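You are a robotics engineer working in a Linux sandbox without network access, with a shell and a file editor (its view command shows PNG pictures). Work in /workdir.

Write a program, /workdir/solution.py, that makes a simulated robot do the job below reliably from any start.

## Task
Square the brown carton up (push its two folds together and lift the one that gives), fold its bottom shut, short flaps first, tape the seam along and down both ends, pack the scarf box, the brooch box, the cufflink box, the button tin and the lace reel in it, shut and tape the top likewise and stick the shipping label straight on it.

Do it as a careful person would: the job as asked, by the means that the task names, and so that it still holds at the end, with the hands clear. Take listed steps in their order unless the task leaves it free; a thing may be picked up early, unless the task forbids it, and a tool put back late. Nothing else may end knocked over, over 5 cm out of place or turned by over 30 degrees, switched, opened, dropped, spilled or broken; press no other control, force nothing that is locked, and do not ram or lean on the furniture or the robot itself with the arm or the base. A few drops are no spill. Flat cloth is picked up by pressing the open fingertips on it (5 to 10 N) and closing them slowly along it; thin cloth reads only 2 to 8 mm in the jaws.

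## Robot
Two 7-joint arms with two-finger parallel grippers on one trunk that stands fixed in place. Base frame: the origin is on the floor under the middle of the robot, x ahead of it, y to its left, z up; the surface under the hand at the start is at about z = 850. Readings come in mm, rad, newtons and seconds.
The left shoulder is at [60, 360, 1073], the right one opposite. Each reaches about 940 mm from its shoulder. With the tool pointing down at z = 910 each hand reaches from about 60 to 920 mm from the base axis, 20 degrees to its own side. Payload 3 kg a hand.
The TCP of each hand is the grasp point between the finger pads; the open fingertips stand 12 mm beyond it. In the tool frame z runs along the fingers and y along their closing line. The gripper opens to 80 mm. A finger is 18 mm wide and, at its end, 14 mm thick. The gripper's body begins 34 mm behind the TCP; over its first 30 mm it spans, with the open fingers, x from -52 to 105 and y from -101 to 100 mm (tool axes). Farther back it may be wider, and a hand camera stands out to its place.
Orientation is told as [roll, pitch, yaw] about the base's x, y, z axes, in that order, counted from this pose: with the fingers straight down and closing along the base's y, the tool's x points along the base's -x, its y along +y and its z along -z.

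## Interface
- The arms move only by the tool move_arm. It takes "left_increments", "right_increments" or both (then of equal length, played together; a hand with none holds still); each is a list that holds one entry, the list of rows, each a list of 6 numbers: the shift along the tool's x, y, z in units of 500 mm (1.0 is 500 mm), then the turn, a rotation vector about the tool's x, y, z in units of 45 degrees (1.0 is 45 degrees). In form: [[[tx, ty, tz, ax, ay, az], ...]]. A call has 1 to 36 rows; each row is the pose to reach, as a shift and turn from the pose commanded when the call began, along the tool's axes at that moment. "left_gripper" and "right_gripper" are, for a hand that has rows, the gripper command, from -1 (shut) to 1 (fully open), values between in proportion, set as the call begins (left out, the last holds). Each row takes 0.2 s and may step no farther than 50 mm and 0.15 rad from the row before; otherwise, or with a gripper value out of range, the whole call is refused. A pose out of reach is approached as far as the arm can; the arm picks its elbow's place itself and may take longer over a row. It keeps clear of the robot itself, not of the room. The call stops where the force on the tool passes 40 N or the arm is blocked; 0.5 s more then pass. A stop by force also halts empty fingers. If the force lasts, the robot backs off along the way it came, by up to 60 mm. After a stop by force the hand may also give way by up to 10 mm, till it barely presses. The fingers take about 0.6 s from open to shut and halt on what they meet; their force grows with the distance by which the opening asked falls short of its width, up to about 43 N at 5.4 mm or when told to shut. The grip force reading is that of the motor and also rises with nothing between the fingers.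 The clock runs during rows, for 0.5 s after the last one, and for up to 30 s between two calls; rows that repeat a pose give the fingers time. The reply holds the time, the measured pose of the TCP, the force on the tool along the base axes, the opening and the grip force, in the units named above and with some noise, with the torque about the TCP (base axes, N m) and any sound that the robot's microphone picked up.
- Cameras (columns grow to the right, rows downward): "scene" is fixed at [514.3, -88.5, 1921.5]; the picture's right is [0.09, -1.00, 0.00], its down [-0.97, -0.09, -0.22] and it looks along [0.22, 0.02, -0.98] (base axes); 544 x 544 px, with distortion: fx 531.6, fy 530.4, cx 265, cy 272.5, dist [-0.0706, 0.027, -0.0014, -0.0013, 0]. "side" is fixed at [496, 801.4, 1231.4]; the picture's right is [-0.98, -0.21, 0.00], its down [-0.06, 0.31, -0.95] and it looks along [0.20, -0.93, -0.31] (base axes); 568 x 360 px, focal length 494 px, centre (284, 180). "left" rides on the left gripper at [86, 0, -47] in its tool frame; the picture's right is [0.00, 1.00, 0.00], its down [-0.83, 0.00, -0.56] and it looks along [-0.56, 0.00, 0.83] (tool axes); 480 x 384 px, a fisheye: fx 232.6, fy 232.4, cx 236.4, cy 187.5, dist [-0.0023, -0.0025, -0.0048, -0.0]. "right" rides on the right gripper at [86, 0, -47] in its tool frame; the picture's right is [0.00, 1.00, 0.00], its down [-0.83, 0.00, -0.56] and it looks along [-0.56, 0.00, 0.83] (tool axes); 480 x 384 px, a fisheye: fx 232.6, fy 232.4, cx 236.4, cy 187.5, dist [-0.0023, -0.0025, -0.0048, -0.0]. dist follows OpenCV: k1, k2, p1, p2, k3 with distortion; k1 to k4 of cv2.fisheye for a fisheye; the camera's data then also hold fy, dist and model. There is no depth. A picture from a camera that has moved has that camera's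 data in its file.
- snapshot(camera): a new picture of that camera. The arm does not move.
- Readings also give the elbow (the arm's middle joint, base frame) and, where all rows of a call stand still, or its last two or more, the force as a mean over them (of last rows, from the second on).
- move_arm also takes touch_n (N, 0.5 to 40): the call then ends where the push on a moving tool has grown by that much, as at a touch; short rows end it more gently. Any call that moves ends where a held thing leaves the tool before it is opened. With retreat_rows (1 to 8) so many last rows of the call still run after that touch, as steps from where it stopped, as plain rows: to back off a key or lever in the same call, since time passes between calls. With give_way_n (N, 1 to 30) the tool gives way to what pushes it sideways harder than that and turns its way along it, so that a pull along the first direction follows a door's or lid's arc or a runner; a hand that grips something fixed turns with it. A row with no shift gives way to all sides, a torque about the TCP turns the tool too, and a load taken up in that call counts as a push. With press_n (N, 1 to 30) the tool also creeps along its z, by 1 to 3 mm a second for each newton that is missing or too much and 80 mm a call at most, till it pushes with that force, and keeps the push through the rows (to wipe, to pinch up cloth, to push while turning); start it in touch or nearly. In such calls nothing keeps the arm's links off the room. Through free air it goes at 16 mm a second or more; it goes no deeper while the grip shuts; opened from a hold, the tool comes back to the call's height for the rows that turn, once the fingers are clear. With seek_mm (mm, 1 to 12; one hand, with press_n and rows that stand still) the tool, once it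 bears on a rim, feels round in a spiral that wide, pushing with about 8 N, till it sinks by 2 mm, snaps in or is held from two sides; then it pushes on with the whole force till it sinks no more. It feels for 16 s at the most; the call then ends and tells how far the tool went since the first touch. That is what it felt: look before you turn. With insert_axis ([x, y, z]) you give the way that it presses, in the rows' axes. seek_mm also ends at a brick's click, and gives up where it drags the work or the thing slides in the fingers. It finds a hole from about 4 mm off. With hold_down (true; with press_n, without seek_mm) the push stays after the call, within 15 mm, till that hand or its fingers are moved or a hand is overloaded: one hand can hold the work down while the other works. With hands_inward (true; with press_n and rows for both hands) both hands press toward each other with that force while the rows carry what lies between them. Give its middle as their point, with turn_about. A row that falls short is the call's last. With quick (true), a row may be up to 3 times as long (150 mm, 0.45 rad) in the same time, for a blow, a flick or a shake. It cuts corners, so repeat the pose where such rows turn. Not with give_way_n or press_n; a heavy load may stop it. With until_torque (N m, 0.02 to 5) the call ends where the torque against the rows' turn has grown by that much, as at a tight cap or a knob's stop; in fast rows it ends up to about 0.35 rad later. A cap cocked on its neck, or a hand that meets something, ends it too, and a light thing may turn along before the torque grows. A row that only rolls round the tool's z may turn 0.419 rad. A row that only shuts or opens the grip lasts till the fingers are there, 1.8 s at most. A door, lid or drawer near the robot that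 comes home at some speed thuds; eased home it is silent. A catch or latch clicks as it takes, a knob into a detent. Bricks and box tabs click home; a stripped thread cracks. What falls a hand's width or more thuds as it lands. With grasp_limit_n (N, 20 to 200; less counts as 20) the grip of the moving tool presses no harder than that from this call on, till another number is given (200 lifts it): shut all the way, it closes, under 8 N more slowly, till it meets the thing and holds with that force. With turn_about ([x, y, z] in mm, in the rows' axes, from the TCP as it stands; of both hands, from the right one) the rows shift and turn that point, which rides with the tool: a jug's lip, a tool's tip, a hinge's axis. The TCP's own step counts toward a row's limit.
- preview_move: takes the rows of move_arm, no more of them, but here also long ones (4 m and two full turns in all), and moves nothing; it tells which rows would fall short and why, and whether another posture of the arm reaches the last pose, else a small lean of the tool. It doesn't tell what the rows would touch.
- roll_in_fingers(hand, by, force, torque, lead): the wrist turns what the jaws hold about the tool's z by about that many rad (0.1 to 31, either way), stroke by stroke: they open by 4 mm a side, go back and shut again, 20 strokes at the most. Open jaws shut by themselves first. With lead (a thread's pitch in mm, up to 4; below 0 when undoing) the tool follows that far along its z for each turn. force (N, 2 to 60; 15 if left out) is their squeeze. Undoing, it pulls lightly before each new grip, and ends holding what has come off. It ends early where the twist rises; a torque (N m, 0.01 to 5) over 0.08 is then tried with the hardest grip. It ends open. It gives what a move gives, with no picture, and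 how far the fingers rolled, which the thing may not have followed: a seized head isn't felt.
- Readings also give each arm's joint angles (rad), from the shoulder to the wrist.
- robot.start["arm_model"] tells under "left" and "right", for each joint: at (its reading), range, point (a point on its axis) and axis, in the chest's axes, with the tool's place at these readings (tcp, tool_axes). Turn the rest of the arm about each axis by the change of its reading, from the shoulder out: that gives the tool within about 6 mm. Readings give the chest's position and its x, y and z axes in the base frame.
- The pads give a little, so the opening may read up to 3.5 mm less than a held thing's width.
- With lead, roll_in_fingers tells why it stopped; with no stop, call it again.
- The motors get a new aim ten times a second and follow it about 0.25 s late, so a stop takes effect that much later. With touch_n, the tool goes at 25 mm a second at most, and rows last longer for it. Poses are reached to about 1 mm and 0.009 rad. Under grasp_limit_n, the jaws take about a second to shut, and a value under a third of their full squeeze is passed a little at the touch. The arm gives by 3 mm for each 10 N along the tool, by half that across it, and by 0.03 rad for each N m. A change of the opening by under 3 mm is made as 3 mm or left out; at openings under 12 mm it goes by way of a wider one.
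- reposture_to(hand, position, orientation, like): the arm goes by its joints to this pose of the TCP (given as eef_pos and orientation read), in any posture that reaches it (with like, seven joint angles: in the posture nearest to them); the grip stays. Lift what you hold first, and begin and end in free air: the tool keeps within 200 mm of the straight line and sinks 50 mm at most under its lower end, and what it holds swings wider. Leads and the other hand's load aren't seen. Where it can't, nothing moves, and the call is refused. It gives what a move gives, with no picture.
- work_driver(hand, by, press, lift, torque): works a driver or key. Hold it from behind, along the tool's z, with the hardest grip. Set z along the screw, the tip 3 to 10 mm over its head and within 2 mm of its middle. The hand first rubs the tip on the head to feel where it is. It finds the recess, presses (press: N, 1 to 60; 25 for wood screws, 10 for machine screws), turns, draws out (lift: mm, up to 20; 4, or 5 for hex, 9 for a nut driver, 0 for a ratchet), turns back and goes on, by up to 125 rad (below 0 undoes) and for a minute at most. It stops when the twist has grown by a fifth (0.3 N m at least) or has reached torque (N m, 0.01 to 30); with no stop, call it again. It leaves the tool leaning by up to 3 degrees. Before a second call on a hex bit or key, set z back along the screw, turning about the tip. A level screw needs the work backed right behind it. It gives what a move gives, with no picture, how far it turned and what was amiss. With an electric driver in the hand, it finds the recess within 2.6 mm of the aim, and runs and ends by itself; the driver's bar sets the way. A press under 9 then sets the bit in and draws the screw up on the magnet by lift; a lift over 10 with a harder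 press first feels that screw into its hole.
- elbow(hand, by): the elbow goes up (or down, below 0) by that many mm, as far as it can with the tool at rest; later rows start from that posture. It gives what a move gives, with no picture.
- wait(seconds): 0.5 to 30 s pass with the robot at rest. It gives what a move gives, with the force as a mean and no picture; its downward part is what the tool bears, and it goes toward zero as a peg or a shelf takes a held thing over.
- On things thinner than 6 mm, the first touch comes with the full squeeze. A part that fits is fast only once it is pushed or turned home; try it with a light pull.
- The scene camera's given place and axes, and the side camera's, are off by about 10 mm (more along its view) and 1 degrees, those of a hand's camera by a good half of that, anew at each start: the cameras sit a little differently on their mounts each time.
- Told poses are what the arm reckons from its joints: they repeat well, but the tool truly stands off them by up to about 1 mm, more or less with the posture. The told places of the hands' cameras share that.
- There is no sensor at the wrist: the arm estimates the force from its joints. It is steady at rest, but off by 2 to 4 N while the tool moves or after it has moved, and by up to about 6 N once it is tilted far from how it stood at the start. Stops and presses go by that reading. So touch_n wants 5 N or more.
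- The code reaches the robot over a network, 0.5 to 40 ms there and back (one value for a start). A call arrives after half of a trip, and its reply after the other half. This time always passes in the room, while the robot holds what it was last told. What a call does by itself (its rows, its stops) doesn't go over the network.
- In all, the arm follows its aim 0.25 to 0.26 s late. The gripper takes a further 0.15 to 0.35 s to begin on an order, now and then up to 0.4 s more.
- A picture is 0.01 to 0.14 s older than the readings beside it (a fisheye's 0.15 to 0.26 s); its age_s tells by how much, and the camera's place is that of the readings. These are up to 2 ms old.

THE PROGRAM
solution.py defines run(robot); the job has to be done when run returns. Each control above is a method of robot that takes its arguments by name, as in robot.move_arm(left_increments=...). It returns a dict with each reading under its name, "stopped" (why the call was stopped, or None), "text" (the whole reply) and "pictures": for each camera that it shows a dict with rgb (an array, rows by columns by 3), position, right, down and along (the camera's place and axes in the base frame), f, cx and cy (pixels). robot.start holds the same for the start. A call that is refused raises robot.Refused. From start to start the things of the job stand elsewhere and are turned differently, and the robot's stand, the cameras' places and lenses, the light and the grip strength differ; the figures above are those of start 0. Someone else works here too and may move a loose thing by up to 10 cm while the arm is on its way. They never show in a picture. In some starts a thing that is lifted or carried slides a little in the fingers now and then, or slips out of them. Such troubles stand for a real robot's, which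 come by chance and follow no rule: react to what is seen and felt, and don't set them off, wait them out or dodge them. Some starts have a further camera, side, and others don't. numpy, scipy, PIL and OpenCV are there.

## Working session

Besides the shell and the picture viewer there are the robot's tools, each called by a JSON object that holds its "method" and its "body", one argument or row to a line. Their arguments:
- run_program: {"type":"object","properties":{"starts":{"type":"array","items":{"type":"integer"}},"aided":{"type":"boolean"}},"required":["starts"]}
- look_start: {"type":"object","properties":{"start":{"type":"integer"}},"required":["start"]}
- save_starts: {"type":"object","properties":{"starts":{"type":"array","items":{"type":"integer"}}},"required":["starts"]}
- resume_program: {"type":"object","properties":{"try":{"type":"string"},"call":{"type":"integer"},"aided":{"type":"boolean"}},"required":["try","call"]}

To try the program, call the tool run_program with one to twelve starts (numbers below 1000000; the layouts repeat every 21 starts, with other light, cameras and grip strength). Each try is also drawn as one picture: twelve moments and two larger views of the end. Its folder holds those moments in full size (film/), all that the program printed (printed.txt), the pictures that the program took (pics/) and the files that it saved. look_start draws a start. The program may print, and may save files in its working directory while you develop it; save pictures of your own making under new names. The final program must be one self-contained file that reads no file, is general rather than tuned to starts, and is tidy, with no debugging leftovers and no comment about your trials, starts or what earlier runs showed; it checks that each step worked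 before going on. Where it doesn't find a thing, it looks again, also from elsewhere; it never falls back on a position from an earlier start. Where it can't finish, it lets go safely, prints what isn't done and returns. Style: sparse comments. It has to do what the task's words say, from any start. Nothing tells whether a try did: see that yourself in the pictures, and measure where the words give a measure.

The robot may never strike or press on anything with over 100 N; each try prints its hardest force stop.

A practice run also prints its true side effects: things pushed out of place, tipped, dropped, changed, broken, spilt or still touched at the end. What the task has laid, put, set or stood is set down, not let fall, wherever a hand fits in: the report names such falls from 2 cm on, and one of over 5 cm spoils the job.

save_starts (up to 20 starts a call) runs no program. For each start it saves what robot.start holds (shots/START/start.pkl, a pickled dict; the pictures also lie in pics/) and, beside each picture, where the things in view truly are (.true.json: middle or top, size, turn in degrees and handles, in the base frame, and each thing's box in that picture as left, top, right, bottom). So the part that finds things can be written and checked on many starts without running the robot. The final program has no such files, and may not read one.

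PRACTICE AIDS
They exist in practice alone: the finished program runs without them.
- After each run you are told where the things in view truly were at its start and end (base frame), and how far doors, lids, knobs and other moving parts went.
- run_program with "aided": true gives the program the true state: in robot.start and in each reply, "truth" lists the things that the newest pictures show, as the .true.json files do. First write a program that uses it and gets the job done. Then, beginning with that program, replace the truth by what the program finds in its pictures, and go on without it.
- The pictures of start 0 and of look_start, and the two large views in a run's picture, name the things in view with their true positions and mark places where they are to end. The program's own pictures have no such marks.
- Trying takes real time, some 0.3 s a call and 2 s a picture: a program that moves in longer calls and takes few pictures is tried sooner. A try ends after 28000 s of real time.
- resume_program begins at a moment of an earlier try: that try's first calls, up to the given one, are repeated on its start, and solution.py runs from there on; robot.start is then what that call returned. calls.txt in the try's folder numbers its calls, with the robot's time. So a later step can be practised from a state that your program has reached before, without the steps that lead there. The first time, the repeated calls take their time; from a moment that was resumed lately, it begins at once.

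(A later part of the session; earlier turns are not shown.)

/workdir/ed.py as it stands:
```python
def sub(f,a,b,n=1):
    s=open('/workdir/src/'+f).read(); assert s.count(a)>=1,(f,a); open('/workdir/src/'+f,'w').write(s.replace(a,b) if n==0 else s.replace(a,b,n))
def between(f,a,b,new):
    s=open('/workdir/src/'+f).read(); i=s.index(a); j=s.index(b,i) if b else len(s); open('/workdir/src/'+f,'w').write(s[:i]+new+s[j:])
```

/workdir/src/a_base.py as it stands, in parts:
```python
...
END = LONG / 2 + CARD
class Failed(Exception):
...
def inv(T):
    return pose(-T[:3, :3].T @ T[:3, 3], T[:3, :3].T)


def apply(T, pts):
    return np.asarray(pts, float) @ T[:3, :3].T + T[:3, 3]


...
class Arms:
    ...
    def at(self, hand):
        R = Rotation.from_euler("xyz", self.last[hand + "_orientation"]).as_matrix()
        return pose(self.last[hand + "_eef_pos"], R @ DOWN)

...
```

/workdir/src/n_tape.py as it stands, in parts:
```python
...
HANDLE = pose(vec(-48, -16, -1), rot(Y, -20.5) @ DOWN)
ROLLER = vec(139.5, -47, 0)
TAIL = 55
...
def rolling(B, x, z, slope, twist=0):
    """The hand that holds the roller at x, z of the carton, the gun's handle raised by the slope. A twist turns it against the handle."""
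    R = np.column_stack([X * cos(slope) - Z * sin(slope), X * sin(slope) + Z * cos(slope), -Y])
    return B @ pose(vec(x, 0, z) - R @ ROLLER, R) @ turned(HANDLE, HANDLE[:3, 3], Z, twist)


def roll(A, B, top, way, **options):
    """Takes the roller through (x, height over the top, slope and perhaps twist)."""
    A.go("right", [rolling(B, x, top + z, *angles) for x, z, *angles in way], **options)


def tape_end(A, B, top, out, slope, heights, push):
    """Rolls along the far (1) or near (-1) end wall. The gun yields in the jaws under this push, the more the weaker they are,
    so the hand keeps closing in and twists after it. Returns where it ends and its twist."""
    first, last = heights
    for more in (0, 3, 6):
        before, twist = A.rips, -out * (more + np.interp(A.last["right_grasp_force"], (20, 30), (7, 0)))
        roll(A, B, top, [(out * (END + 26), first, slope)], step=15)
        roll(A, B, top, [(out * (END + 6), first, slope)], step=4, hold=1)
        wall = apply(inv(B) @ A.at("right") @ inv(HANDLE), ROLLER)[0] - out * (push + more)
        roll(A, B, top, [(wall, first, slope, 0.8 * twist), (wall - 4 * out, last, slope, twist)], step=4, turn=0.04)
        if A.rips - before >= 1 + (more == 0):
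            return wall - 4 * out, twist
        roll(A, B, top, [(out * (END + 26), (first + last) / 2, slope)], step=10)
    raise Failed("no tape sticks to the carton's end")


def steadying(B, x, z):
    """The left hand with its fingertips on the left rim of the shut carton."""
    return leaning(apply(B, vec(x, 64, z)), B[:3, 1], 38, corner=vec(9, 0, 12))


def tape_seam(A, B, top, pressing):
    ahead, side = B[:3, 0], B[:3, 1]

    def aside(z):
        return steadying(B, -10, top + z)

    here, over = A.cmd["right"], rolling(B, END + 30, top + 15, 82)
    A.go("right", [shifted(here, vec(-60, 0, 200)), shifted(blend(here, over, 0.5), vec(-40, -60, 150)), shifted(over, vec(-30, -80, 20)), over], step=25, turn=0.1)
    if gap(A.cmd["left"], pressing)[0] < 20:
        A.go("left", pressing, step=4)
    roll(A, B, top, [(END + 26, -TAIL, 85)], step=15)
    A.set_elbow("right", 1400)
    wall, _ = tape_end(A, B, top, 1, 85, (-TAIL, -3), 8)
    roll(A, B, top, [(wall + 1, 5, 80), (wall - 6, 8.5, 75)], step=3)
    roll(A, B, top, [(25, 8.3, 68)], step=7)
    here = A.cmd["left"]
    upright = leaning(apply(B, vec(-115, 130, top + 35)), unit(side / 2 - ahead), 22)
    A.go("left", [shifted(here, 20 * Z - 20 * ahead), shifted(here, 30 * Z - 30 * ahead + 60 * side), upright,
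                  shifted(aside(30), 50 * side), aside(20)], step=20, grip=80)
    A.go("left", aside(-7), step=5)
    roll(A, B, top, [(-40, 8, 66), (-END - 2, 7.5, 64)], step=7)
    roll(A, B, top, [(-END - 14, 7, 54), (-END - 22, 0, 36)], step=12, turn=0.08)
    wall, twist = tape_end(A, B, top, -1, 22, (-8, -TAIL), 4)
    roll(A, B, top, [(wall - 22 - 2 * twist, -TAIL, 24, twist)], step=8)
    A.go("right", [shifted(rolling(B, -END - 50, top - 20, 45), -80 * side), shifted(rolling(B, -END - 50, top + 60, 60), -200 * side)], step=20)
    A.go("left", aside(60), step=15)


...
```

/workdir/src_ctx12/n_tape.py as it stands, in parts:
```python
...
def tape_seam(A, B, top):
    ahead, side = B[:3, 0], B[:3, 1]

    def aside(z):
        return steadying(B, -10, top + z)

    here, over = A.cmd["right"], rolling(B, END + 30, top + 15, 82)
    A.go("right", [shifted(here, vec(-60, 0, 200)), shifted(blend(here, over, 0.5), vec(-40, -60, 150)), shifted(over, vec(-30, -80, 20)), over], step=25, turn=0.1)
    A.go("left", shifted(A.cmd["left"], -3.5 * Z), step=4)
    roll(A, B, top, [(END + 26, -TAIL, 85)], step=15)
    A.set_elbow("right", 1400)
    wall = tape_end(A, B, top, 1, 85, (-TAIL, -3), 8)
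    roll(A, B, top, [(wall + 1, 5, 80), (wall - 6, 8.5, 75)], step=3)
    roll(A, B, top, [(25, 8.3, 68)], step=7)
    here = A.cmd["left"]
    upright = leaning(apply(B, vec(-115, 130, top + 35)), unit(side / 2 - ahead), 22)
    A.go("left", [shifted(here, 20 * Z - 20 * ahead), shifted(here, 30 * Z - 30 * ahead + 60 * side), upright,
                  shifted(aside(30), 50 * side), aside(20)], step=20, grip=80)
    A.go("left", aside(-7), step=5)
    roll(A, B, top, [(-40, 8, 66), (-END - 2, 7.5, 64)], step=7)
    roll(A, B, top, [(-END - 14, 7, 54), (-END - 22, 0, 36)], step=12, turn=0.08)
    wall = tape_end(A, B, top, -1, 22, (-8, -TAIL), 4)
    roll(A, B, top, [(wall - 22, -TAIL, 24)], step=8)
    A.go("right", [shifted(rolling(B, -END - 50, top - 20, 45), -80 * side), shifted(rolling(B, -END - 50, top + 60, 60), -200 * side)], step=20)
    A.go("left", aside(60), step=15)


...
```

View /workdir/v/a.png

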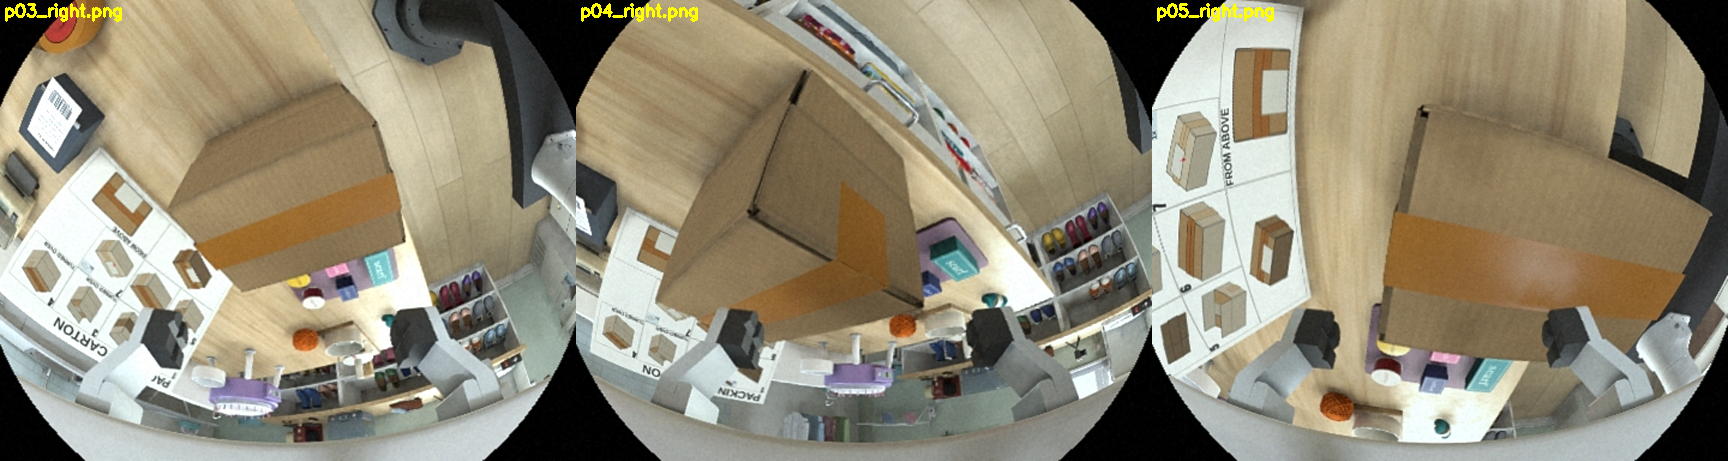

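```bash
cd /workdir && python3 - <<'E'
exec(open('ed.py').read())
between('n_tape.py','def tape_end(','def steadying(','''def tape_end(A, B, top, out, slope, heights, push, twist=0):
    """Rolls along the far (1) or near (-1) end wall. The gun yields in the jaws under this push, so the hand keeps closing in."""
    first, last = heights
    for more in (0, 1, 2):
        before, turn = A.rips, twist * (1 + 0.4 * more)
        roll(A, B, top, [(out * (END + 26), first, slope)], step=15)
        roll(A, B, top, [(out * (END + 6), first, slope)], step=4, hold=1)
        wall = apply(inv(B) @ A.at("right") @ inv(HANDLE), ROLLER)[0] - out * (push + 4 * more)
        roll(A, B, top, [(wall, first, slope, 0.8 * turn), (wall - 4 * out, last, slope, turn)], step=4, turn=0.04)
        if A.rips - before >= 1 + (more == 0):
            return wall - 4 * out
        roll(A, B, top, [(out * (END + 26), last, slope)], step=10)
    raise Failed("no tape sticks to the carton's end")


''')
sub('n_tape.py','''    wall, _ = tape_end(A, B, top, 1, 85, (-TAIL, -3), 8)
''','''    wall = tape_end(A, B, top, 1, 85, (-TAIL, -3), 8, np.interp(A.last["right_grasp_force"], (20, 30), (-7, 0)))
''')
sub('n_tape.py','''    wall, twist = tape_end(A, B, top, -1, 22, (-8, -TAIL), 4)
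    roll(A, B, top, [(wall - 22 - 2 * twist, -TAIL, 24, twist)], step=8)
''','''    wall = tape_end(A, B, top, -1, 22, (-8, -TAIL), 4)
    roll(A, B, top, [(wall - 22, -TAIL, 24)], step=8)
''')
sub('n_tape.py','A twist turns it against the handle.','Weak jaws press harder with a twist.')
E
./build.sh
```

```text
(no output)
```

{"method": "run_program", "body": {
  "starts": [38,41,42,52,56,43,44,45,46,47],
  "aided": true
}}

```text
start 38: the program ran to its end; ended at 832 s after 399 calls; force stops 0; side effects: none; picture: runs/078_start38/film.png
truly, at the start (base frame, mm): brown carton middle [687.0, 13.0, 852.0], turned -84.0 degrees; scarf box middle [638.0, 273.0, 872.0], turned 83.0 degrees; brown carton inside top [643.0, 8.0, 928.0], turned -84.0 degrees; brooch box middle [716.0, 214.0, 871.0], turned 83.0 degrees; cufflink box middle [728.0, 310.0, 873.0], turned 83.0 degrees; button tin middle [798.0, 204.0, 873.0], turned 83.0 degrees; lace reel middle [810.0, 299.0, 873.0], turned 83.0 degrees; shipping label middle [910.0, -328.0, 925.0], turned -87.0 degrees; brown carton back bottom flap middle [615.0, -146.0, 861.0], turned to 0.0 degrees (shut 90.0, open 0.0); brown carton right bottom flap middle [623.0, -181.0, 854.0], turned to -0.0 degrees (shut 90.0, open 0.0); brown carton back wall middle [703.0, -136.0, 861.0], turned to 178.0 degrees (shut 90.0, open 0.0); brown carton front bottom flap middle [599.0, 3.0, 852.0], turned to 0.0 degrees (shut 90.0, open 0.0); brown carton right wall middle [707.0, -172.0, 854.0], turned to 2.0 degrees (shut 90.0, open 0.0); brown carton left bottom flap middle [599.0, 38.0, 858.0], turned to 0.0 degrees (shut 90.0, open 0.0); order board middle [722.0, 262.0, 854.0], turned 83.0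 degrees; skein middle [680.0, 560.0, 867.0], turned 110.0 degrees
truly, at the end (base frame, mm): brown carton middle [659.0, -117.0, 902.0], turned 169.0 degrees; scarf box middle [669.0, -56.0, 868.0], turned 79.0 degrees; brown carton inside top [673.0, -41.0, 858.0], turned 169.0 degrees; brooch box middle [664.0, -84.0, 895.0], turned 79.0 degrees; cufflink box middle [675.0, -27.0, 897.0], turned 79.0 degrees; button tin middle [663.0, -85.0, 923.0], turned 101.0 degrees; lace reel middle [675.0, -29.0, 927.0], turned 112.0 degrees; shipping label middle [662.0, -68.0, 955.0], turned -101.0 degrees; brown carton front top flap middle [666.0, -79.0, 953.0], turned to 90.2 degrees (shut 90.0, open 0.0); brown carton right top flap middle [600.0, -27.0, 949.0], turned to 89.9 degrees (shut 90.0, open 0.0); brown carton back top flap middle [679.0, -3.0, 953.0], turned to 90.2 degrees (shut 90.0, open 0.0); brown carton left top flap middle [745.0, -55.0, 949.0], turned to 89.9 degrees (shut 90.0, open 0.0); brown carton right wall middle [563.0, -20.0, 903.0], turned to 89.4 degrees (shut 90.0, open 0.0); brown carton back wall middle [686.0, 34.0, 903.0], turned to 90.6 degrees (shut 90.0, open 0.0); brown carton front bottom flap middle [666.0, -79.0, 852.0], turned to 89.9 degrees (shut 90.0, open 0.0); brown carton left wall middle [782.0, -62.0, 903.0], turned to 89.4 degrees (shut 90.0, open 0.0)
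truly, parts that move: brown carton back bottom flap turns from 90 (shut) to 0 (open) degrees: 0 at the start, -68.2 to 90.3 on the way, 89.9 at the end; brown carton right bottom flap turns from 90 (shut) to 0 (open) degrees: -0 at the start, -0 to 125.2 on the way, 89.7 at the end; brown carton back wall turns from 90 (shut) to 0 (open) degrees: 178 at the start, 45 to 178 on the way, 90.6 at the end; brown carton front bottom flap turns from 90 (shut) to 0 (open) degrees: 0 at the start, -67.8 to 90.3 on the way, 89.9 at the end; brown carton right wall turns from 90 (shut) to 0 (open) degrees: 2 at the start, 2 to 135 on the way, 89.4 at the end; brown carton left bottom flap turns from 90 (shut) to 0 (open) degrees: 0 at the start, -0.5 to 112.4 on the way, 89.7 at the end; brown carton left wall turns from 90 (shut) to 0 (open) degrees: 2 at the start, 2 to 135 on the way, 89.4 at the end; brown carton left top flap turns from 90 (shut) to 0 (open) degrees: 0 at the start, 0 to 118.6 on the way, 89.9 at the end

start 41: the program crashed; ended at 2246 s after 1421 calls; force stops 0; side effects: none; picture: runs/078_start41/film.png
truly, at the start (base frame, mm): brown carton middle [680.0, -52.0, 852.0], turned -56.0 degrees; scarf box middle [794.0, 205.0, 872.0], turned -110.0 degrees; brown carton inside top [643.0, -77.0, 928.0], turned -56.0 degrees; brooch box middle [730.0, 279.0, 871.0], turned -110.0 degrees; cufflink box middle [698.0, 189.0, 873.0], turned -110.0 degrees; button tin middle [652.0, 307.0, 873.0], turned -110.0 degrees; lace reel middle [620.0, 217.0, 873.0], turned -110.0 degrees; shipping label middle [884.0, -432.0, 925.0], turned -90.0 degrees; brown carton back bottom flap middle [690.0, -226.0, 861.0], turned to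 0.0 degrees (shut 90.0, open 0.0); brown carton front bottom flap middle [606.0, -102.0, 852.0], turned to 0.0 degrees (shut 90.0, open 0.0); brown carton right bottom flap middle [713.0, -253.0, 854.0], turned to -0.0 degrees (shut 90.0, open 0.0); brown carton left bottom flap middle [590.0, -71.0, 858.0], turned to 0.0 degrees (shut 90.0, open 0.0); brown carton back wall middle [764.0, -176.0, 861.0], turned to 178.0 degrees (shut 90.0, open 0.0); skein middle [680.0, 460.0, 867.0], turned 110.0 degrees; order board middle [714.0, 234.0, 854.0], turned -110.0 degrees; brown carton left wall middle [660.0, -23.0, 858.0], turned to 2.0 degrees (shut 90.0, open 0.0)
truly, at the end (base frame, mm): brown carton middle [653.0, -115.0, 902.0], turned 170.0 degrees; scarf box middle [669.0, -55.0, 868.0], turned -99.0 degrees; brown carton inside top [667.0, -39.0, 858.0], turned 170.0 degrees; brooch box middle [664.0, -87.0, 895.0], turned -100.0 degrees; cufflink box middle [672.0, -29.0, 897.0], turned -98.0 degrees; button tin middle [664.0, -86.0, 923.0], turned -70.0 degrees; lace reel middle [672.0, -33.0, 927.0], turned -89.0 degrees; shipping label middle [658.0, -67.0, 955.0], turned -100.0 degrees; brown carton right top flap middle [593.0, -26.0, 949.0], turned to 89.9 degrees (shut 90.0, open 0.0); brown carton front top flap middle [660.0, -78.0, 953.0], turned to 90.2 degrees (shut 90.0, open 0.0); brown carton right wall middle [556.0, -20.0, 903.0], turned to 89.2 degrees (shut 90.0, open 0.0); brown carton back top flap middle [672.0, -1.0, 953.0], turned to 90.2 degrees (shut 90.0, open 0.0); brown carton left top flap middle [738.0, -53.0, 949.0], turned to 89.9 degrees (shut 90.0, open 0.0); brown carton right bottom flap middle [593.0, -26.0, 856.0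], turned to 89.7 degrees (shut 90.0, open 0.0); brown carton back wall middle [678.0, 37.0, 903.0], turned to 90.8 degrees (shut 90.0, open 0.0); brown carton front bottom flap middle [660.0, -77.0, 852.0], turned to 89.8 degrees (shut 90.0, open 0.0)
truly, parts that move: brown carton back bottom flap turns from 90 (shut) to 0 (open) degrees: 0 at the start, -67.7 to 90.3 on the way, 89.8 at the end; brown carton front bottom flap turns from 90 (shut) to 0 (open) degrees: 0 at the start, -68 to 90.3 on the way, 89.8 at the end; brown carton right bottom flap turns from 90 (shut) to 0 (open) degrees: -0 at the start, -0 to 121.2 on the way, 89.7 at the end; brown carton left bottom flap turns from 90 (shut) to 0 (open) degrees: 0 at the start, -0.2 to 114.8 on the way, 89.7 at the end; brown carton back wall turns from 90 (shut) to 0 (open) degrees: 178 at the start, 45 to 178 on the way, 90.8 at the end; brown carton left wall turns from 90 (shut) to 0 (open) degrees: 2 at the start, 2 to 135 on the way, 89.2 at the end; brown carton left top flap turns from 90 (shut) to 0 (open) degrees: 0 at the start, -0.1 to 122.2 on the way, 89.9 at the end; brown carton back top flap turns from 90 (shut) to 0 (open) degrees: 0 at the start, -82.1 to 90.3 on the way, 90.2 at the end
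 144, in play
    self.last = self.robot.move_arm(**args)
                ~~~~~~~~~~~~~~~~~~~^^^^^^^^
  File "solution.py", line 1633, in g
    if name != "snapshot": log_reply(self.n, where, name, k, r)
                           ~~~~~~~~~^^^^^^^^^^^^^^^^^^^^^^^^^^^
  File "solution.py", line 1648, in log_reply
    if r.get("truth"): s += " ::" + brief(types.SimpleNamespace(last=r))
                                    ~~~~~^^^^^^^^^^^^^^^^^^^^^^^^^^^^^^^
  File "solution.py", line 1660, in brief
    s += f" at {B[:3,3].round().astype(int)} {math.degrees(math.atan2(B[1,0],B[0,0])):.0f}"
               ^^^^^^^^^^^^^^^^^^^^^^^^^^^^^
    return array2string(a, max_line_width, precision, suppress_small, ' ', "")
    return _array2string(a, options, separator, prefix)
    return f(self, *args, **kwargs)
    format_function = _get_format_function(data, **options)
    return formatdict['int']()
           ~~~~~~~~~~~~~~~~~^^
    'int': lambda: IntegerFormat(data, sign),
                   ~~~~~~~~~~~~~^^^^^^^^^^^^
    data_max = np.max(data)
    return _wrapreduction(a, np.maximum, 'max', axis, None, out,
                          keepdims=keepdims, initial=initial, where=where)
RecursionError: maximum recursion depth exceeded

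start 42: the program crashed; ended at 2208 s after 1421 calls; force stops 0; side effects: none; picture: runs/078_start42/film.png
truly, at the start (base frame, mm): brown carton middle [748.0, -86.0, 852.0], turned -102.0 degrees; scarf box middle [729.0, 293.0, 872.0], turned 11.0 degrees; brown carton inside top [705.0, -77.0, 928.0], turned -102.0 degrees; brooch box middle [698.0, 201.0, 871.0], turned 11.0 degrees; cufflink box middle [793.0, 219.0, 873.0], turned 11.0 degrees; button tin middle [715.0, 119.0, 873.0], turned 11.0 degrees; lace reel middle [809.0, 138.0, 873.0], turned 11.0 degrees; shipping label middle [895.0, -419.0, 925.0], turned -88.0 degrees; brown carton back bottom flap middle [630.0, -214.0, 861.0], turned to 0.0 degrees (shut 90.0, open 0.0); brown carton right bottom flap middle [627.0, -249.0, 854.0], turned to -0.0 degrees (shut 90.0, open 0.0); brown carton back wall middle [717.0, -232.0, 861.0], turned to 178.0 degrees (shut 90.0, open 0.0); brown carton right wall middle [710.0, -267.0, 854.0], turned to 2.0 degrees (shut 90.0, open 0.0); brown carton front bottom flap middle [661.0, -67.0, 852.0], turned to 0.0 degrees (shut 90.0, open 0.0); brown carton right top flap middle [793.0, -284.0, 854.0], turned to -0.0 degrees (shut 90.0, open 0.0); brown carton back top flap middle [804.0, -251.0, 861.0], turned to 0.0 degrees (shut 90.0, open 0.0); brown carton left bottom flap middle [672.0, -34.0, 858.0], turned to 0.0 degrees (shut 90.0, open 0.0)
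truly, at the end (base frame, mm): brown carton middle [663.0, -139.0, 902.0], turned 170.0 degrees; scarf box middle [674.0, -83.0, 868.0], turned 80.0 degrees; brown carton inside top [676.0, -63.0, 858.0], turned 170.0 degrees; brooch box middle [669.0, -108.0, 895.0], turned 80.0 degrees; cufflink box middle [679.0, -53.0, 897.0], turned 81.0 degrees; button tin middle [669.0, -108.0, 923.0], turned 51.0 degrees; lace reel middle [679.0, -54.0, 927.0], turned 42.0 degrees; shipping label middle [667.0, -90.0, 955.0], turned -100.0 degrees; brown carton right top flap middle [602.0, -50.0, 949.0], turned to 89.9 degrees (shut 90.0, open 0.0); brown carton front top flap middle [669.0, -101.0, 953.0], turned to 90.2 degrees (shut 90.0, open 0.0); brown carton right wall middle [565.0, -44.0, 903.0], turned to 89.2 degrees (shut 90.0, open 0.0); brown carton back top flap middle [680.0, -25.0, 953.0], turned to 90.2 degrees (shut 90.0, open 0.0); brown carton left top flap middle [748.0, -76.0, 949.0], turned to 89.9 degrees (shut 90.0, open 0.0); brown carton right bottom flap middle [602.0, -50.0, 856.0], turned to 89.7 degrees (shut 90.0, open 0.0); brown carton back wall middle [687.0, 13.0, 903.0], turned to 90.8 degrees (shut 90.0, open 0.0); brown carton front bottom flap middle [670.0, -101.0, 852.0], turned to 89.9 degrees (shut 90.0, open 0.0)
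truly, parts that move: brown carton back bottom flap turns from 90 (shut) to 0 (open) degrees: 0 at the start, -68.3 to 90.3 on the way, 89.9 at the end; brown carton right bottom flap turns from 90 (shut) to 0 (open) degrees: -0 at the start, -0 to 122.2 on the way, 89.7 at the end; brown carton back wall turns from 90 (shut) to 0 (open) degrees: 178 at the start, 45 to 178 on the way, 90.8 at the end; brown carton right wall turns from 90 (shut) to 0 (open) degrees: 2 at the start, 2 to 135 on the way, 89.2 at the end; brown carton front bottom flap turns from 90 (shut) to 0 (open) degrees: 0 at the start, -67.8 to 90.3 on the way, 89.9 at the end; brown carton right top flap turns from 90 (shut) to 0 (open) degrees: -0 at the start, -0 to 118.7 on the way, 89.9 at the end; brown carton back top flap turns from 90 (shut) to 0 (open) degrees: 0 at the start, -82.2 to 90.3 on the way, 90.2 at the end; brown carton left bottom flap turns from 90 (shut) to 0 (open) degrees: 0 at the start, -0.6 to 114.2 on the way, 89.7 at the end
 144, in play
    self.last = self.robot.move_arm(**args)
                ~~~~~~~~~~~~~~~~~~~^^^^^^^^
  File "solution.py", line 1633, in g
    if name != "snapshot": log_reply(self.n, where, name, k, r)
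                           ~~~~~~~~~^^^^^^^^^^^^^^^^^^^^^^^^^^^
  File "solution.py", line 1648, in log_reply
    if r.get("truth"): s += " ::" + brief(types.SimpleNamespace(last=r))
                                    ~~~~~^^^^^^^^^^^^^^^^^^^^^^^^^^^^^^^
  File "solution.py", line 1660, in brief
    s += f" at {B[:3,3].round().astype(int)} {math.degrees(math.atan2(B[1,0],B[0,0])):.0f}"
               ^^^^^^^^^^^^^^^^^^^^^^^^^^^^^
    return array2string(a, max_line_width, precision, suppress_small, ' ', "")
    return _array2string(a, options, separator, prefix)
    return f(self, *args, **kwargs)
    format_function = _get_format_function(data, **options)
    return formatdict['int']()
           ~~~~~~~~~~~~~~~~~^^
    'int': lambda: IntegerFormat(data, sign),
                   ~~~~~~~~~~~~~^^^^^^^^^^^^
    data_max = np.max(data)
    return _wrapreduction(a, np.maximum, 'max', axis, None, out,
                          keepdims=keepdims, initial=initial, where=where)
RecursionError: maximum recursion depth exceeded

start 52: the program ran to its end; ended at 818 s after 396 calls; force stops 0; side effects: none; picture: runs/078_start52/film.png
truly, at the start (base frame, mm): brown carton middle [683.0, 20.0, 852.0], turned -92.0 degrees; scarf box middle [885.0, 260.0, 872.0], turned -90.0 degrees; brown carton inside top [638.0, 21.0, 928.0], turned -92.0 degrees; brooch box middle [800.0, 308.0, 871.0], turned -90.0 degrees; cufflink box middle [800.0, 212.0, 873.0], turned -90.0 degrees; button tin middle [717.0, 308.0, 873.0], turned -90.0 degrees; lace reel middle [717.0, 212.0, 873.0], turned -90.0 degrees; shipping label middle [843.0, -321.0, 925.0], turned -87.0 degrees; brown carton back bottom flap middle [589.0, -127.0, 861.0], turned to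 0.0 degrees (shut 90.0, open 0.0); brown carton right bottom flap middle [591.0, -162.0, 854.0], turned to -0.0 degrees (shut 90.0, open 0.0); brown carton back wall middle [677.0, -130.0, 861.0], turned to 178.0 degrees (shut 90.0, open 0.0); brown carton front bottom flap middle [594.0, 23.0, 852.0], turned to 0.0 degrees (shut 90.0, open 0.0); brown carton left bottom flap middle [599.0, 58.0, 858.0], turned to 0.0 degrees (shut 90.0, open 0.0); brown carton back top flap middle [766.0, -133.0, 861.0], turned to 0.0 degrees (shut 90.0, open 0.0); brown carton left wall middle [684.0, 55.0, 858.0], turned to 2.0 degrees (shut 90.0, open 0.0); skein middle [680.0, 560.0, 867.0], turned 110.0 degrees
truly, at the end (base frame, mm): brown carton middle [660.0, -116.0, 902.0], turned 171.0 degrees; scarf box middle [671.0, -57.0, 868.0], turned -98.0 degrees; brown carton inside top [673.0, -40.0, 858.0], turned 171.0 degrees; brooch box middle [669.0, -86.0, 895.0], turned -99.0 degrees; cufflink box middle [678.0, -30.0, 897.0], turned -9.0 degrees; button tin middle [669.0, -85.0, 923.0], turned -49.0 degrees; lace reel middle [678.0, -30.0, 927.0], turned -59.0 degrees; shipping label middle [661.0, -68.0, 955.0], turned -99.0 degrees; brown carton front top flap middle [667.0, -78.0, 953.0], turned to 90.2 degrees (shut 90.0, open 0.0); brown carton right top flap middle [599.0, -28.0, 949.0], turned to 89.9 degrees (shut 90.0, open 0.0); brown carton back top flap middle [677.0, -2.0, 953.0], turned to 90.2 degrees (shut 90.0, open 0.0); brown carton left top flap middle [744.0, -52.0, 949.0], turned to 89.9 degrees (shut 90.0, open 0.0); brown carton right wall middle [561.0, -22.0, 903.0], turned to 89.2 degrees (shut 90.0, open 0.0); brown carton back wall middle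 [683.0, 36.0, 903.0], turned to 90.8 degrees (shut 90.0, open 0.0); brown carton front bottom flap middle [667.0, -78.0, 852.0], turned to 89.8 degrees (shut 90.0, open 0.0); brown carton left wall middle [782.0, -58.0, 903.0], turned to 89.2 degrees (shut 90.0, open 0.0)
truly, parts that move: brown carton back bottom flap turns from 90 (shut) to 0 (open) degrees: 0 at the start, -68 to 90.3 on the way, 89.8 at the end; brown carton right bottom flap turns from 90 (shut) to 0 (open) degrees: -0 at the start, -0 to 118.6 on the way, 89.7 at the end; brown carton back wall turns from 90 (shut) to 0 (open) degrees: 178 at the start, 45 to 178 on the way, 90.8 at the end; brown carton front bottom flap turns from 90 (shut) to 0 (open) degrees: 0 at the start, -67.9 to 90.3 on the way, 89.8 at the end; brown carton left bottom flap turns from 90 (shut) to 0 (open) degrees: 0 at the start, -0.2 to 113.6 on the way, 89.7 at the end; brown carton back top flap turns from 90 (shut) to 0 (open) degrees: 0 at the start, -82.9 to 90.3 on the way, 90.2 at the end; brown carton left wall turns from 90 (shut) to 0 (open) degrees: 2 at the start, 2 to 135 on the way, 89.2 at the end; brown carton left top flap turns from 90 (shut) to 0 (open) degrees: 0 at the start, -0.5 to 123.1 on the way, 89.9 at the end

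start 56: the program ran to its end; ended at 840 s after 403 calls; force stops 0; side effects: none; picture: runs/078_start56/film.png
truly, at the start (base frame, mm): brown carton middle [693.0, -78.0, 852.0], turned -82.0 degrees; scarf box middle [742.0, 167.0, 872.0], turned -165.0 degrees; brown carton inside top [649.0, -84.0, 928.0], turned -82.0 degrees; brooch box middle [766.0, 262.0, 871.0], turned -165.0 degrees; cufflink box middle [674.0, 236.0, 873.0], turned -165.0 degrees; button tin middle [744.0, 342.0, 873.0], turned -165.0 degrees; lace reel middle [652.0, 316.0, 873.0], turned -165.0 degrees; shipping label middle [884.0, -432.0, 925.0], turned -90.0 degrees; skein middle [680.0, 460.0, 867.0], turned 110.0 degrees; order board middle [720.0, 249.0, 854.0], turned -165.0 degrees; brown carton back bottom flap middle [625.0, -238.0, 861.0], turned to 0.0 degrees (shut 90.0, open 0.0); brown carton front bottom flap middle [605.0, -90.0, 852.0], turned to 0.0 degrees (shut 90.0, open 0.0); brown carton left bottom flap middle [604.0, -55.0, 858.0], turned to 0.0 degrees (shut 90.0, open 0.0); brown carton back wall middle [713.0, -227.0, 861.0], turned to 178.0 degrees (shut 90.0, open 0.0); brown carton left wall middle [688.0, -43.0, 858.0], turned to 2.0 degrees (shut 90.0, open 0.0); brown carton left top flap middle [772.0, -32.0, 858.0], turned to 0.0 degrees (shut 90.0, open 0.0)
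truly, at the end (base frame, mm): brown carton middle [658.0, -117.0, 902.0], turned 170.0 degrees; scarf box middle [667.0, -59.0, 868.0], turned -100.0 degrees; brown carton inside top [671.0, -41.0, 858.0], turned 170.0 degrees; brooch box middle [665.0, -88.0, 895.0], turned -10.0 degrees; cufflink box middle [673.0, -34.0, 897.0], turned -100.0 degrees; button tin middle [664.0, -88.0, 923.0], turned -125.0 degrees; lace reel middle [674.0, -34.0, 927.0], turned -135.0 degrees; shipping label middle [660.0, -69.0, 955.0], turned -100.0 degrees; brown carton front top flap middle [664.0, -79.0, 953.0], turned to 90.2 degrees (shut 90.0, open 0.0); brown carton right top flap middle [598.0, -28.0, 949.0], turned to 89.9 degrees (shut 90.0, open 0.0); brown carton back top flap middle [676.0, -3.0, 953.0], turned to 90.2 degrees (shut 90.0, open 0.0); brown carton left top flap middle [743.0, -54.0, 949.0], turned to 89.9 degrees (shut 90.0, open 0.0); brown carton right wall middle [560.0, -22.0, 903.0], turned to 89.5 degrees (shut 90.0, open 0.0); brown carton back wall middle [683.0, 35.0, 903.0], turned to 90.5 degrees (shut 90.0, open 0.0); brown carton front bottom flap middle [664.0, -79.0, 852.0], turned to 89.8 degrees (shut 90.0, open 0.0); brown carton left wall middle [781.0, -60.0, 903.0], turned to 89.5 degrees (shut 90.0, open 0.0)
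truly, parts that move: brown carton back bottom flap turns from 90 (shut) to 0 (open) degrees: 0 at the start, -67.7 to 90.3 on the way, 89.8 at the end; brown carton front bottom flap turns from 90 (shut) to 0 (open) degrees: 0 at the start, -67.5 to 90.3 on the way, 89.8 at the end; brown carton left bottom flap turns from 90 (shut) to 0 (open) degrees: 0 at the start, -0.3 to 109.8 on the way, 89.7 at the end; brown carton back wall turns from 90 (shut) to 0 (open) degrees: 178 at the start, 45 to 178 on the way, 90.5 at the end; brown carton left wall turns from 90 (shut) to 0 (open) degrees: 2 at the start, 2 to 135 on the way, 89.5 at the end; brown carton left top flap turns from 90 (shut) to 0 (open) degrees: 0 at the start, 0 to 120.3 on the way, 89.9 at the end; brown carton back top flap turns from 90 (shut) to 0 (open) degrees: 0 at the start, -80.9 to 90.3 on the way, 90.2 at the end; brown carton front top flap turns from 90 (shut) to 0 (open) degrees: 0 at the start, -105.7 to 90.3 on the way, 90.2 at the end

start 43: the program ran to its end; ended at 863 s after 414 calls; force stops 0; side effects: none; picture: runs/078_start43/film.png
truly, at the start (base frame, mm): scarf box middle [646.0, 304.0, 872.0], turned 36.0 degrees; brown carton inside top [692.0, -73.0, 928.0], turned -106.0 degrees; brooch box middle [657.0, 207.0, 871.0], turned 36.0 degrees; cufflink box middle [735.0, 263.0, 873.0], turned 36.0 degrees; button tin middle [706.0, 140.0, 873.0], turned 36.0 degrees; lace reel middle [784.0, 197.0, 873.0], turned 36.0 degrees; shipping label middle [871.0, -429.0, 925.0], turned -84.0 degrees; brown carton back bottom flap middle [608.0, -204.0, 861.0], turned to 0.0 degrees (shut 90.0, open 0.0); brown carton right bottom flap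 middle [602.0, -239.0, 854.0], turned to -0.0 degrees (shut 90.0, open 0.0); brown carton front bottom flap middle [650.0, -60.0, 852.0], turned to 0.0 degrees (shut 90.0, open 0.0); order board middle [696.0, 235.0, 854.0], turned 36.0 degrees; brown carton left bottom flap middle [664.0, -28.0, 858.0], turned to 0.0 degrees (shut 90.0, open 0.0); brown carton back wall middle [693.0, -229.0, 861.0], turned to 178.0 degrees (shut 90.0, open 0.0); brown carton right wall middle [683.0, -263.0, 854.0], turned to 2.0 degrees (shut 90.0, open 0.0); brown carton left wall middle [745.0, -52.0, 858.0], turned to 2.0 degrees (shut 90.0, open 0.0); brown carton back top flap middle [779.0, -254.0, 861.0], turned to 0.0 degrees (shut 90.0, open 0.0)
truly, at the end (base frame, mm): brown carton middle [661.0, -131.0, 902.0], turned 170.0 degrees; scarf box middle [671.0, -75.0, 868.0], turned 80.0 degrees; brown carton inside top [674.0, -55.0, 858.0], turned 170.0 degrees; brooch box middle [667.0, -102.0, 895.0], turned 80.0 degrees; cufflink box middle [676.0, -46.0, 897.0], turned 80.0 degrees; button tin middle [668.0, -102.0, 923.0], turned 77.0 degrees; lace reel middle [675.0, -48.0, 927.0], turned 64.0 degrees; shipping label middle [670.0, -82.0, 955.0], turned -100.0 degrees; brown carton front top flap middle [668.0, -94.0, 953.0], turned to 90.2 degrees (shut 90.0, open 0.0); brown carton right top flap middle [601.0, -43.0, 949.0], turned to 89.9 degrees (shut 90.0, open 0.0); brown carton back top flap middle [679.0, -17.0, 953.0], turned to 90.2 degrees (shut 90.0, open 0.0); brown carton left top flap middle [746.0, -68.0, 949.0], turned to 89.9 degrees (shut 90.0, open 0.0); brown carton right wall middle [563.0, -36.0, 903.0], turned to 89.3 degrees (shut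 90.0, open 0.0); brown carton back wall middle [685.0, 21.0, 903.0], turned to 90.7 degrees (shut 90.0, open 0.0); brown carton front bottom flap middle [668.0, -93.0, 852.0], turned to 89.8 degrees (shut 90.0, open 0.0); brown carton left wall middle [784.0, -74.0, 903.0], turned to 89.3 degrees (shut 90.0, open 0.0)
truly, parts that move: brown carton back bottom flap turns from 90 (shut) to 0 (open) degrees: 0 at the start, -68.2 to 90.3 on the way, 89.8 at the end; brown carton right bottom flap turns from 90 (shut) to 0 (open) degrees: -0 at the start, -0 to 120.2 on the way, 89.7 at the end; brown carton front bottom flap turns from 90 (shut) to 0 (open) degrees: 0 at the start, -67.8 to 90.3 on the way, 89.8 at the end; brown carton left bottom flap turns from 90 (shut) to 0 (open) degrees: 0 at the start, -0.7 to 113.1 on the way, 89.7 at the end; brown carton back wall turns from 90 (shut) to 0 (open) degrees: 178 at the start, 45 to 178 on the way, 90.7 at the end; brown carton right wall turns from 90 (shut) to 0 (open) degrees: 2 at the start, 2 to 135 on the way, 89.3 at the end; brown carton left wall turns from 90 (shut) to 0 (open) degrees: 2 at the start, 2 to 135 on the way, 89.3 at the end; brown carton back top flap turns from 90 (shut) to 0 (open) degrees: 0 at the start, -81.2 to 90.3 on the way, 90.2 at the end

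start 44: the program ran to its end; ended at 851 s after 412 calls; force stops 0; side effects: pc label is still touched; picture: runs/078_start44/film.png
truly, at the start (base frame, mm): brown carton middle [715.0, -14.0, 852.0], turned -95.0 degrees; scarf box middle [686.0, 278.0, 872.0], turned 83.0 degrees; brown carton inside top [671.0, -11.0, 928.0], turned -95.0 degrees; brooch box middle [764.0, 220.0, 871.0], turned 83.0 degrees; cufflink box middle [776.0, 315.0, 873.0], turned 83.0 degrees; button tin middle [847.0, 210.0, 873.0], turned 83.0 degrees; lace reel middle [858.0, 305.0, 873.0], turned 83.0 degrees; shipping label middle [984.0, -318.0, 925.0], turned -89.0 degrees; brown carton back bottom flap middle [615.0, -157.0, 861.0], turned to 0.0 degrees (shut 90.0, open 0.0); brown carton right bottom flap middle [616.0, -192.0, 854.0], turned to -0.0 degrees (shut 90.0, open 0.0); brown carton back wall middle [703.0, -164.0, 861.0], turned to 178.0 degrees (shut 90.0, open 0.0); brown carton right wall middle [701.0, -199.0, 854.0], turned to 2.0 degrees (shut 90.0, open 0.0); order board middle [770.0, 268.0, 854.0], turned 83.0 degrees; brown carton left bottom flap middle [633.0, 27.0, 858.0], turned to 0.0 degrees (shut 90.0, open 0.0); brown carton front bottom flap middle [627.0, -7.0, 852.0], turned to 0.0 degrees (shut 90.0, open 0.0); brown carton back top flap middle [792.0, -171.0, 861.0], turned to 0.0 degrees (shut 90.0, open 0.0)
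truly, at the end (base frame, mm): brown carton middle [676.0, -109.0, 902.0], turned 168.0 degrees; scarf box middle [691.0, -53.0, 868.0], turned 79.0 degrees; brown carton inside top [692.0, -34.0, 858.0], turned 168.0 degrees; brooch box middle [685.0, -82.0, 895.0], turned 79.0 degrees; cufflink box middle [695.0, -29.0, 897.0], turned 79.0 degrees; button tin middle [685.0, -82.0, 923.0], turned 63.0 degrees; lace reel middle [693.0, -29.0, 927.0], turned 93.0 degrees; shipping label middle [479.0, -282.0, 1155.0], turned 149.0 degrees; brown carton front top flap middle [684.0, -72.0, 953.0], turned to 90.3 degrees (shut 90.0, open 0.0); brown carton right top flap middle [619.0, -19.0, 949.0], turned to 90.0 degrees (shut 90.0, open 0.0); brown carton back top flap middle [698.0, 4.0, 953.0], turned to 90.2 degrees (shut 90.0, open 0.0); brown carton right wall middle [582.0, -11.0, 903.0], turned to 89.2 degrees (shut 90.0, open 0.0); brown carton back wall middle [706.0, 42.0, 903.0], turned to 90.8 degrees (shut 90.0, open 0.0); order board middle [770.0, 268.0, 854.0], turned 83.0 degrees; brown carton left top flap middle [763.0, -50.0, 949.0], turned to 90.0 degrees (shut 90.0, open 0.0); brown carton front bottom flap middle [684.0, -72.0, 852.0], turned to 89.8 degrees (shut 90.0, open 0.0)
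truly, parts that move: brown carton back bottom flap turns from 90 (shut) to 0 (open) degrees: 0 at the start, -68 to 90.3 on the way, 89.8 at the end; brown carton right bottom flap turns from 90 (shut) to 0 (open) degrees: -0 at the start, -0 to 121.4 on the way, 89.7 at the end; brown carton back wall turns from 90 (shut) to 0 (open) degrees: 178 at the start, 45 to 178 on the way, 90.8 at the end; brown carton right wall turns from 90 (shut) to 0 (open) degrees: 2 at the start, 2 to 135 on the way, 89.2 at the end; brown carton left bottom flap turns from 90 (shut) to 0 (open) degrees: 0 at the start, -0.3 to 113 on the way, 89.7 at the end; brown carton front bottom flap turns from 90 (shut) to 0 (open) degrees: 0 at the start, -67.9 to 90.3 on the way, 89.8 at the end; brown carton back top flap turns from 90 (shut) to 0 (open) degrees: 0 at the start, -82.5 to 90.3 on the way, 90.2 at the end; brown carton left wall turns from 90 (shut) to 0 (open) degrees: 2 at the start, 2 to 135 on the way, 89.2 at the end

start 45: the program ran to its end; ended at 363 s after 172 calls; force stops 0; side effects: none; picture: runs/078_start45/film.png
truly, at the start (base frame, mm): brown carton middle [681.0, -115.0, 852.0], turned -95.0 degrees; scarf box middle [782.0, 151.0, 872.0], turned -132.0 degrees; brown carton inside top [637.0, -112.0, 928.0], turned -95.0 degrees; brooch box middle [751.0, 243.0, 871.0], turned -132.0 degrees; cufflink box middle [686.0, 172.0, 873.0], turned -132.0 degrees; button tin middle [689.0, 299.0, 873.0], turned -132.0 degrees; lace reel middle [625.0, 227.0, 873.0], turned -132.0 degrees; shipping label middle [938.0, -438.0, 925.0], turned -97.0 degrees; brown carton back bottom flap middle [581.0, -257.0, 861.0], turned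 to 0.0 degrees (shut 90.0, open 0.0); brown carton right bottom flap middle [582.0, -293.0, 854.0], turned to -0.0 degrees (shut 90.0, open 0.0); brown carton front bottom flap middle [593.0, -108.0, 852.0], turned to 0.0 degrees (shut 90.0, open 0.0); brown carton left bottom flap middle [600.0, -73.0, 858.0], turned to 0.0 degrees (shut 90.0, open 0.0); brown carton back wall middle [670.0, -264.0, 861.0], turned to 178.0 degrees (shut 90.0, open 0.0); skein middle [680.0, 460.0, 867.0], turned 110.0 degrees; order board middle [718.0, 208.0, 854.0], turned -132.0 degrees; brown carton left wall middle [684.0, -80.0, 858.0], turned to 2.0 degrees (shut 90.0, open 0.0)
truly, at the end (base frame, mm): brown carton middle [672.0, -151.0, 976.0], turned -2.0 degrees; scarf box middle [782.0, 151.0, 872.0], turned -132.0 degrees; brown carton inside top [675.0, -75.0, 1021.0], turned -2.0 degrees; brooch box middle [751.0, 243.0, 871.0], turned -132.0 degrees; cufflink box middle [686.0, 172.0, 873.0], turned -132.0 degrees; button tin middle [689.0, 299.0, 873.0], turned -132.0 degrees; lace reel middle [625.0, 227.0, 873.0], turned -132.0 degrees; shipping label middle [938.0, -438.0, 925.0], turned -97.0 degrees; brown carton front bottom flap middle [673.0, -113.0, 1027.0], turned to 90.2 degrees (shut 90.0, open 0.0); brown carton left bottom flap middle [603.0, -72.0, 1023.0], turned to 89.9 degrees (shut 90.0, open 0.0); brown carton left wall middle [565.0, -70.0, 976.0], turned to 88.9 degrees (shut 90.0, open 0.0); brown carton back bottom flap middle [679.0, -36.0, 1027.0], turned to 90.3 degrees (shut 90.0, open 0.0); brown carton back wall middle [681.0, 2.0, 976.0], turned to 91.1 degrees (shut 90.0, open 0.0); brown carton right bottom flap middle [750.0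, -77.0, 1023.0], turned to 89.9 degrees (shut 90.0, open 0.0); brown carton front top flap middle [672.0, -151.0, 888.0], turned to 1.0 degrees (shut 90.0, open 0.0); brown carton left top flap middle [564.0, -70.0, 892.0], turned to -0.1 degrees (shut 90.0, open 0.0)
truly, parts that move: brown carton back bottom flap turns from 90 (shut) to 0 (open) degrees: 0 at the start, -68.1 to 90.3 on the way, 90.3 at the end; brown carton right bottom flap turns from 90 (shut) to 0 (open) degrees: -0 at the start, -0 to 123 on the way, 89.9 at the end; brown carton front bottom flap turns from 90 (shut) to 0 (open) degrees: 0 at the start, -67.6 to 90.3 on the way, 90.2 at the end; brown carton left bottom flap turns from 90 (shut) to 0 (open) degrees: 0 at the start, -0.5 to 114 on the way, 89.9 at the end; brown carton back wall turns from 90 (shut) to 0 (open) degrees: 178 at the start, 45 to 178 on the way, 91.1 at the end; brown carton left wall turns from 90 (shut) to 0 (open) degrees: 2 at the start, 2 to 135 on the way, 88.9 at the end; brown carton back top flap turns from 90 (shut) to 0 (open) degrees: 0 at the start, -0.7 to 2.6 on the way, -0.4 at the end; brown carton front top flap turns from 90 (shut) to 0 (open) degrees: 0 at the start, 0 to 2 on the way, 1 at the end

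start 46: the program ran to its end; ended at 842 s after 411 calls; force stops 0; side effects: none; picture: runs/078_start46/film.png
truly, at the start (base frame, mm): brown carton middle [692.0, -41.0, 852.0], turned -63.0 degrees; scarf box middle [742.0, 366.0, 872.0], turned -17.0 degrees; brown carton inside top [652.0, -61.0, 928.0], turned -63.0 degrees; brooch box middle [671.0, 300.0, 871.0], turned -17.0 degrees; cufflink box middle [763.0, 271.0, 873.0], turned -17.0 degrees; button tin middle [646.0, 221.0, 873.0], turned -17.0 degrees; lace reel middle [738.0, 192.0, 873.0], turned -17.0 degrees; shipping label middle [880.0, -378.0, 925.0], turned -90.0 degrees; order board middle [717.0, 285.0, 854.0], turned -17.0 degrees; brown carton front bottom flap middle [613.0, -81.0, 852.0], turned to 0.0 degrees (shut 90.0, open 0.0); brown carton left bottom flap middle [601.0, -48.0, 858.0], turned to 0.0 degrees (shut 90.0, open 0.0); brown carton back bottom flap middle [680.0, -215.0, 861.0], turned to 0.0 degrees (shut 90.0, open 0.0); brown carton right bottom flap middle [700.0, -244.0, 854.0], turned to -0.0 degrees (shut 90.0, open 0.0); brown carton left wall middle [676.0, -10.0, 858.0], turned to 2.0 degrees (shut 90.0, open 0.0); brown carton back wall middle [760.0, -175.0, 861.0], turned to 178.0 degrees (shut 90.0, open 0.0); brown carton left top flap middle [752.0, 29.0, 858.0], turned to 0.0 degrees (shut 90.0, open 0.0)
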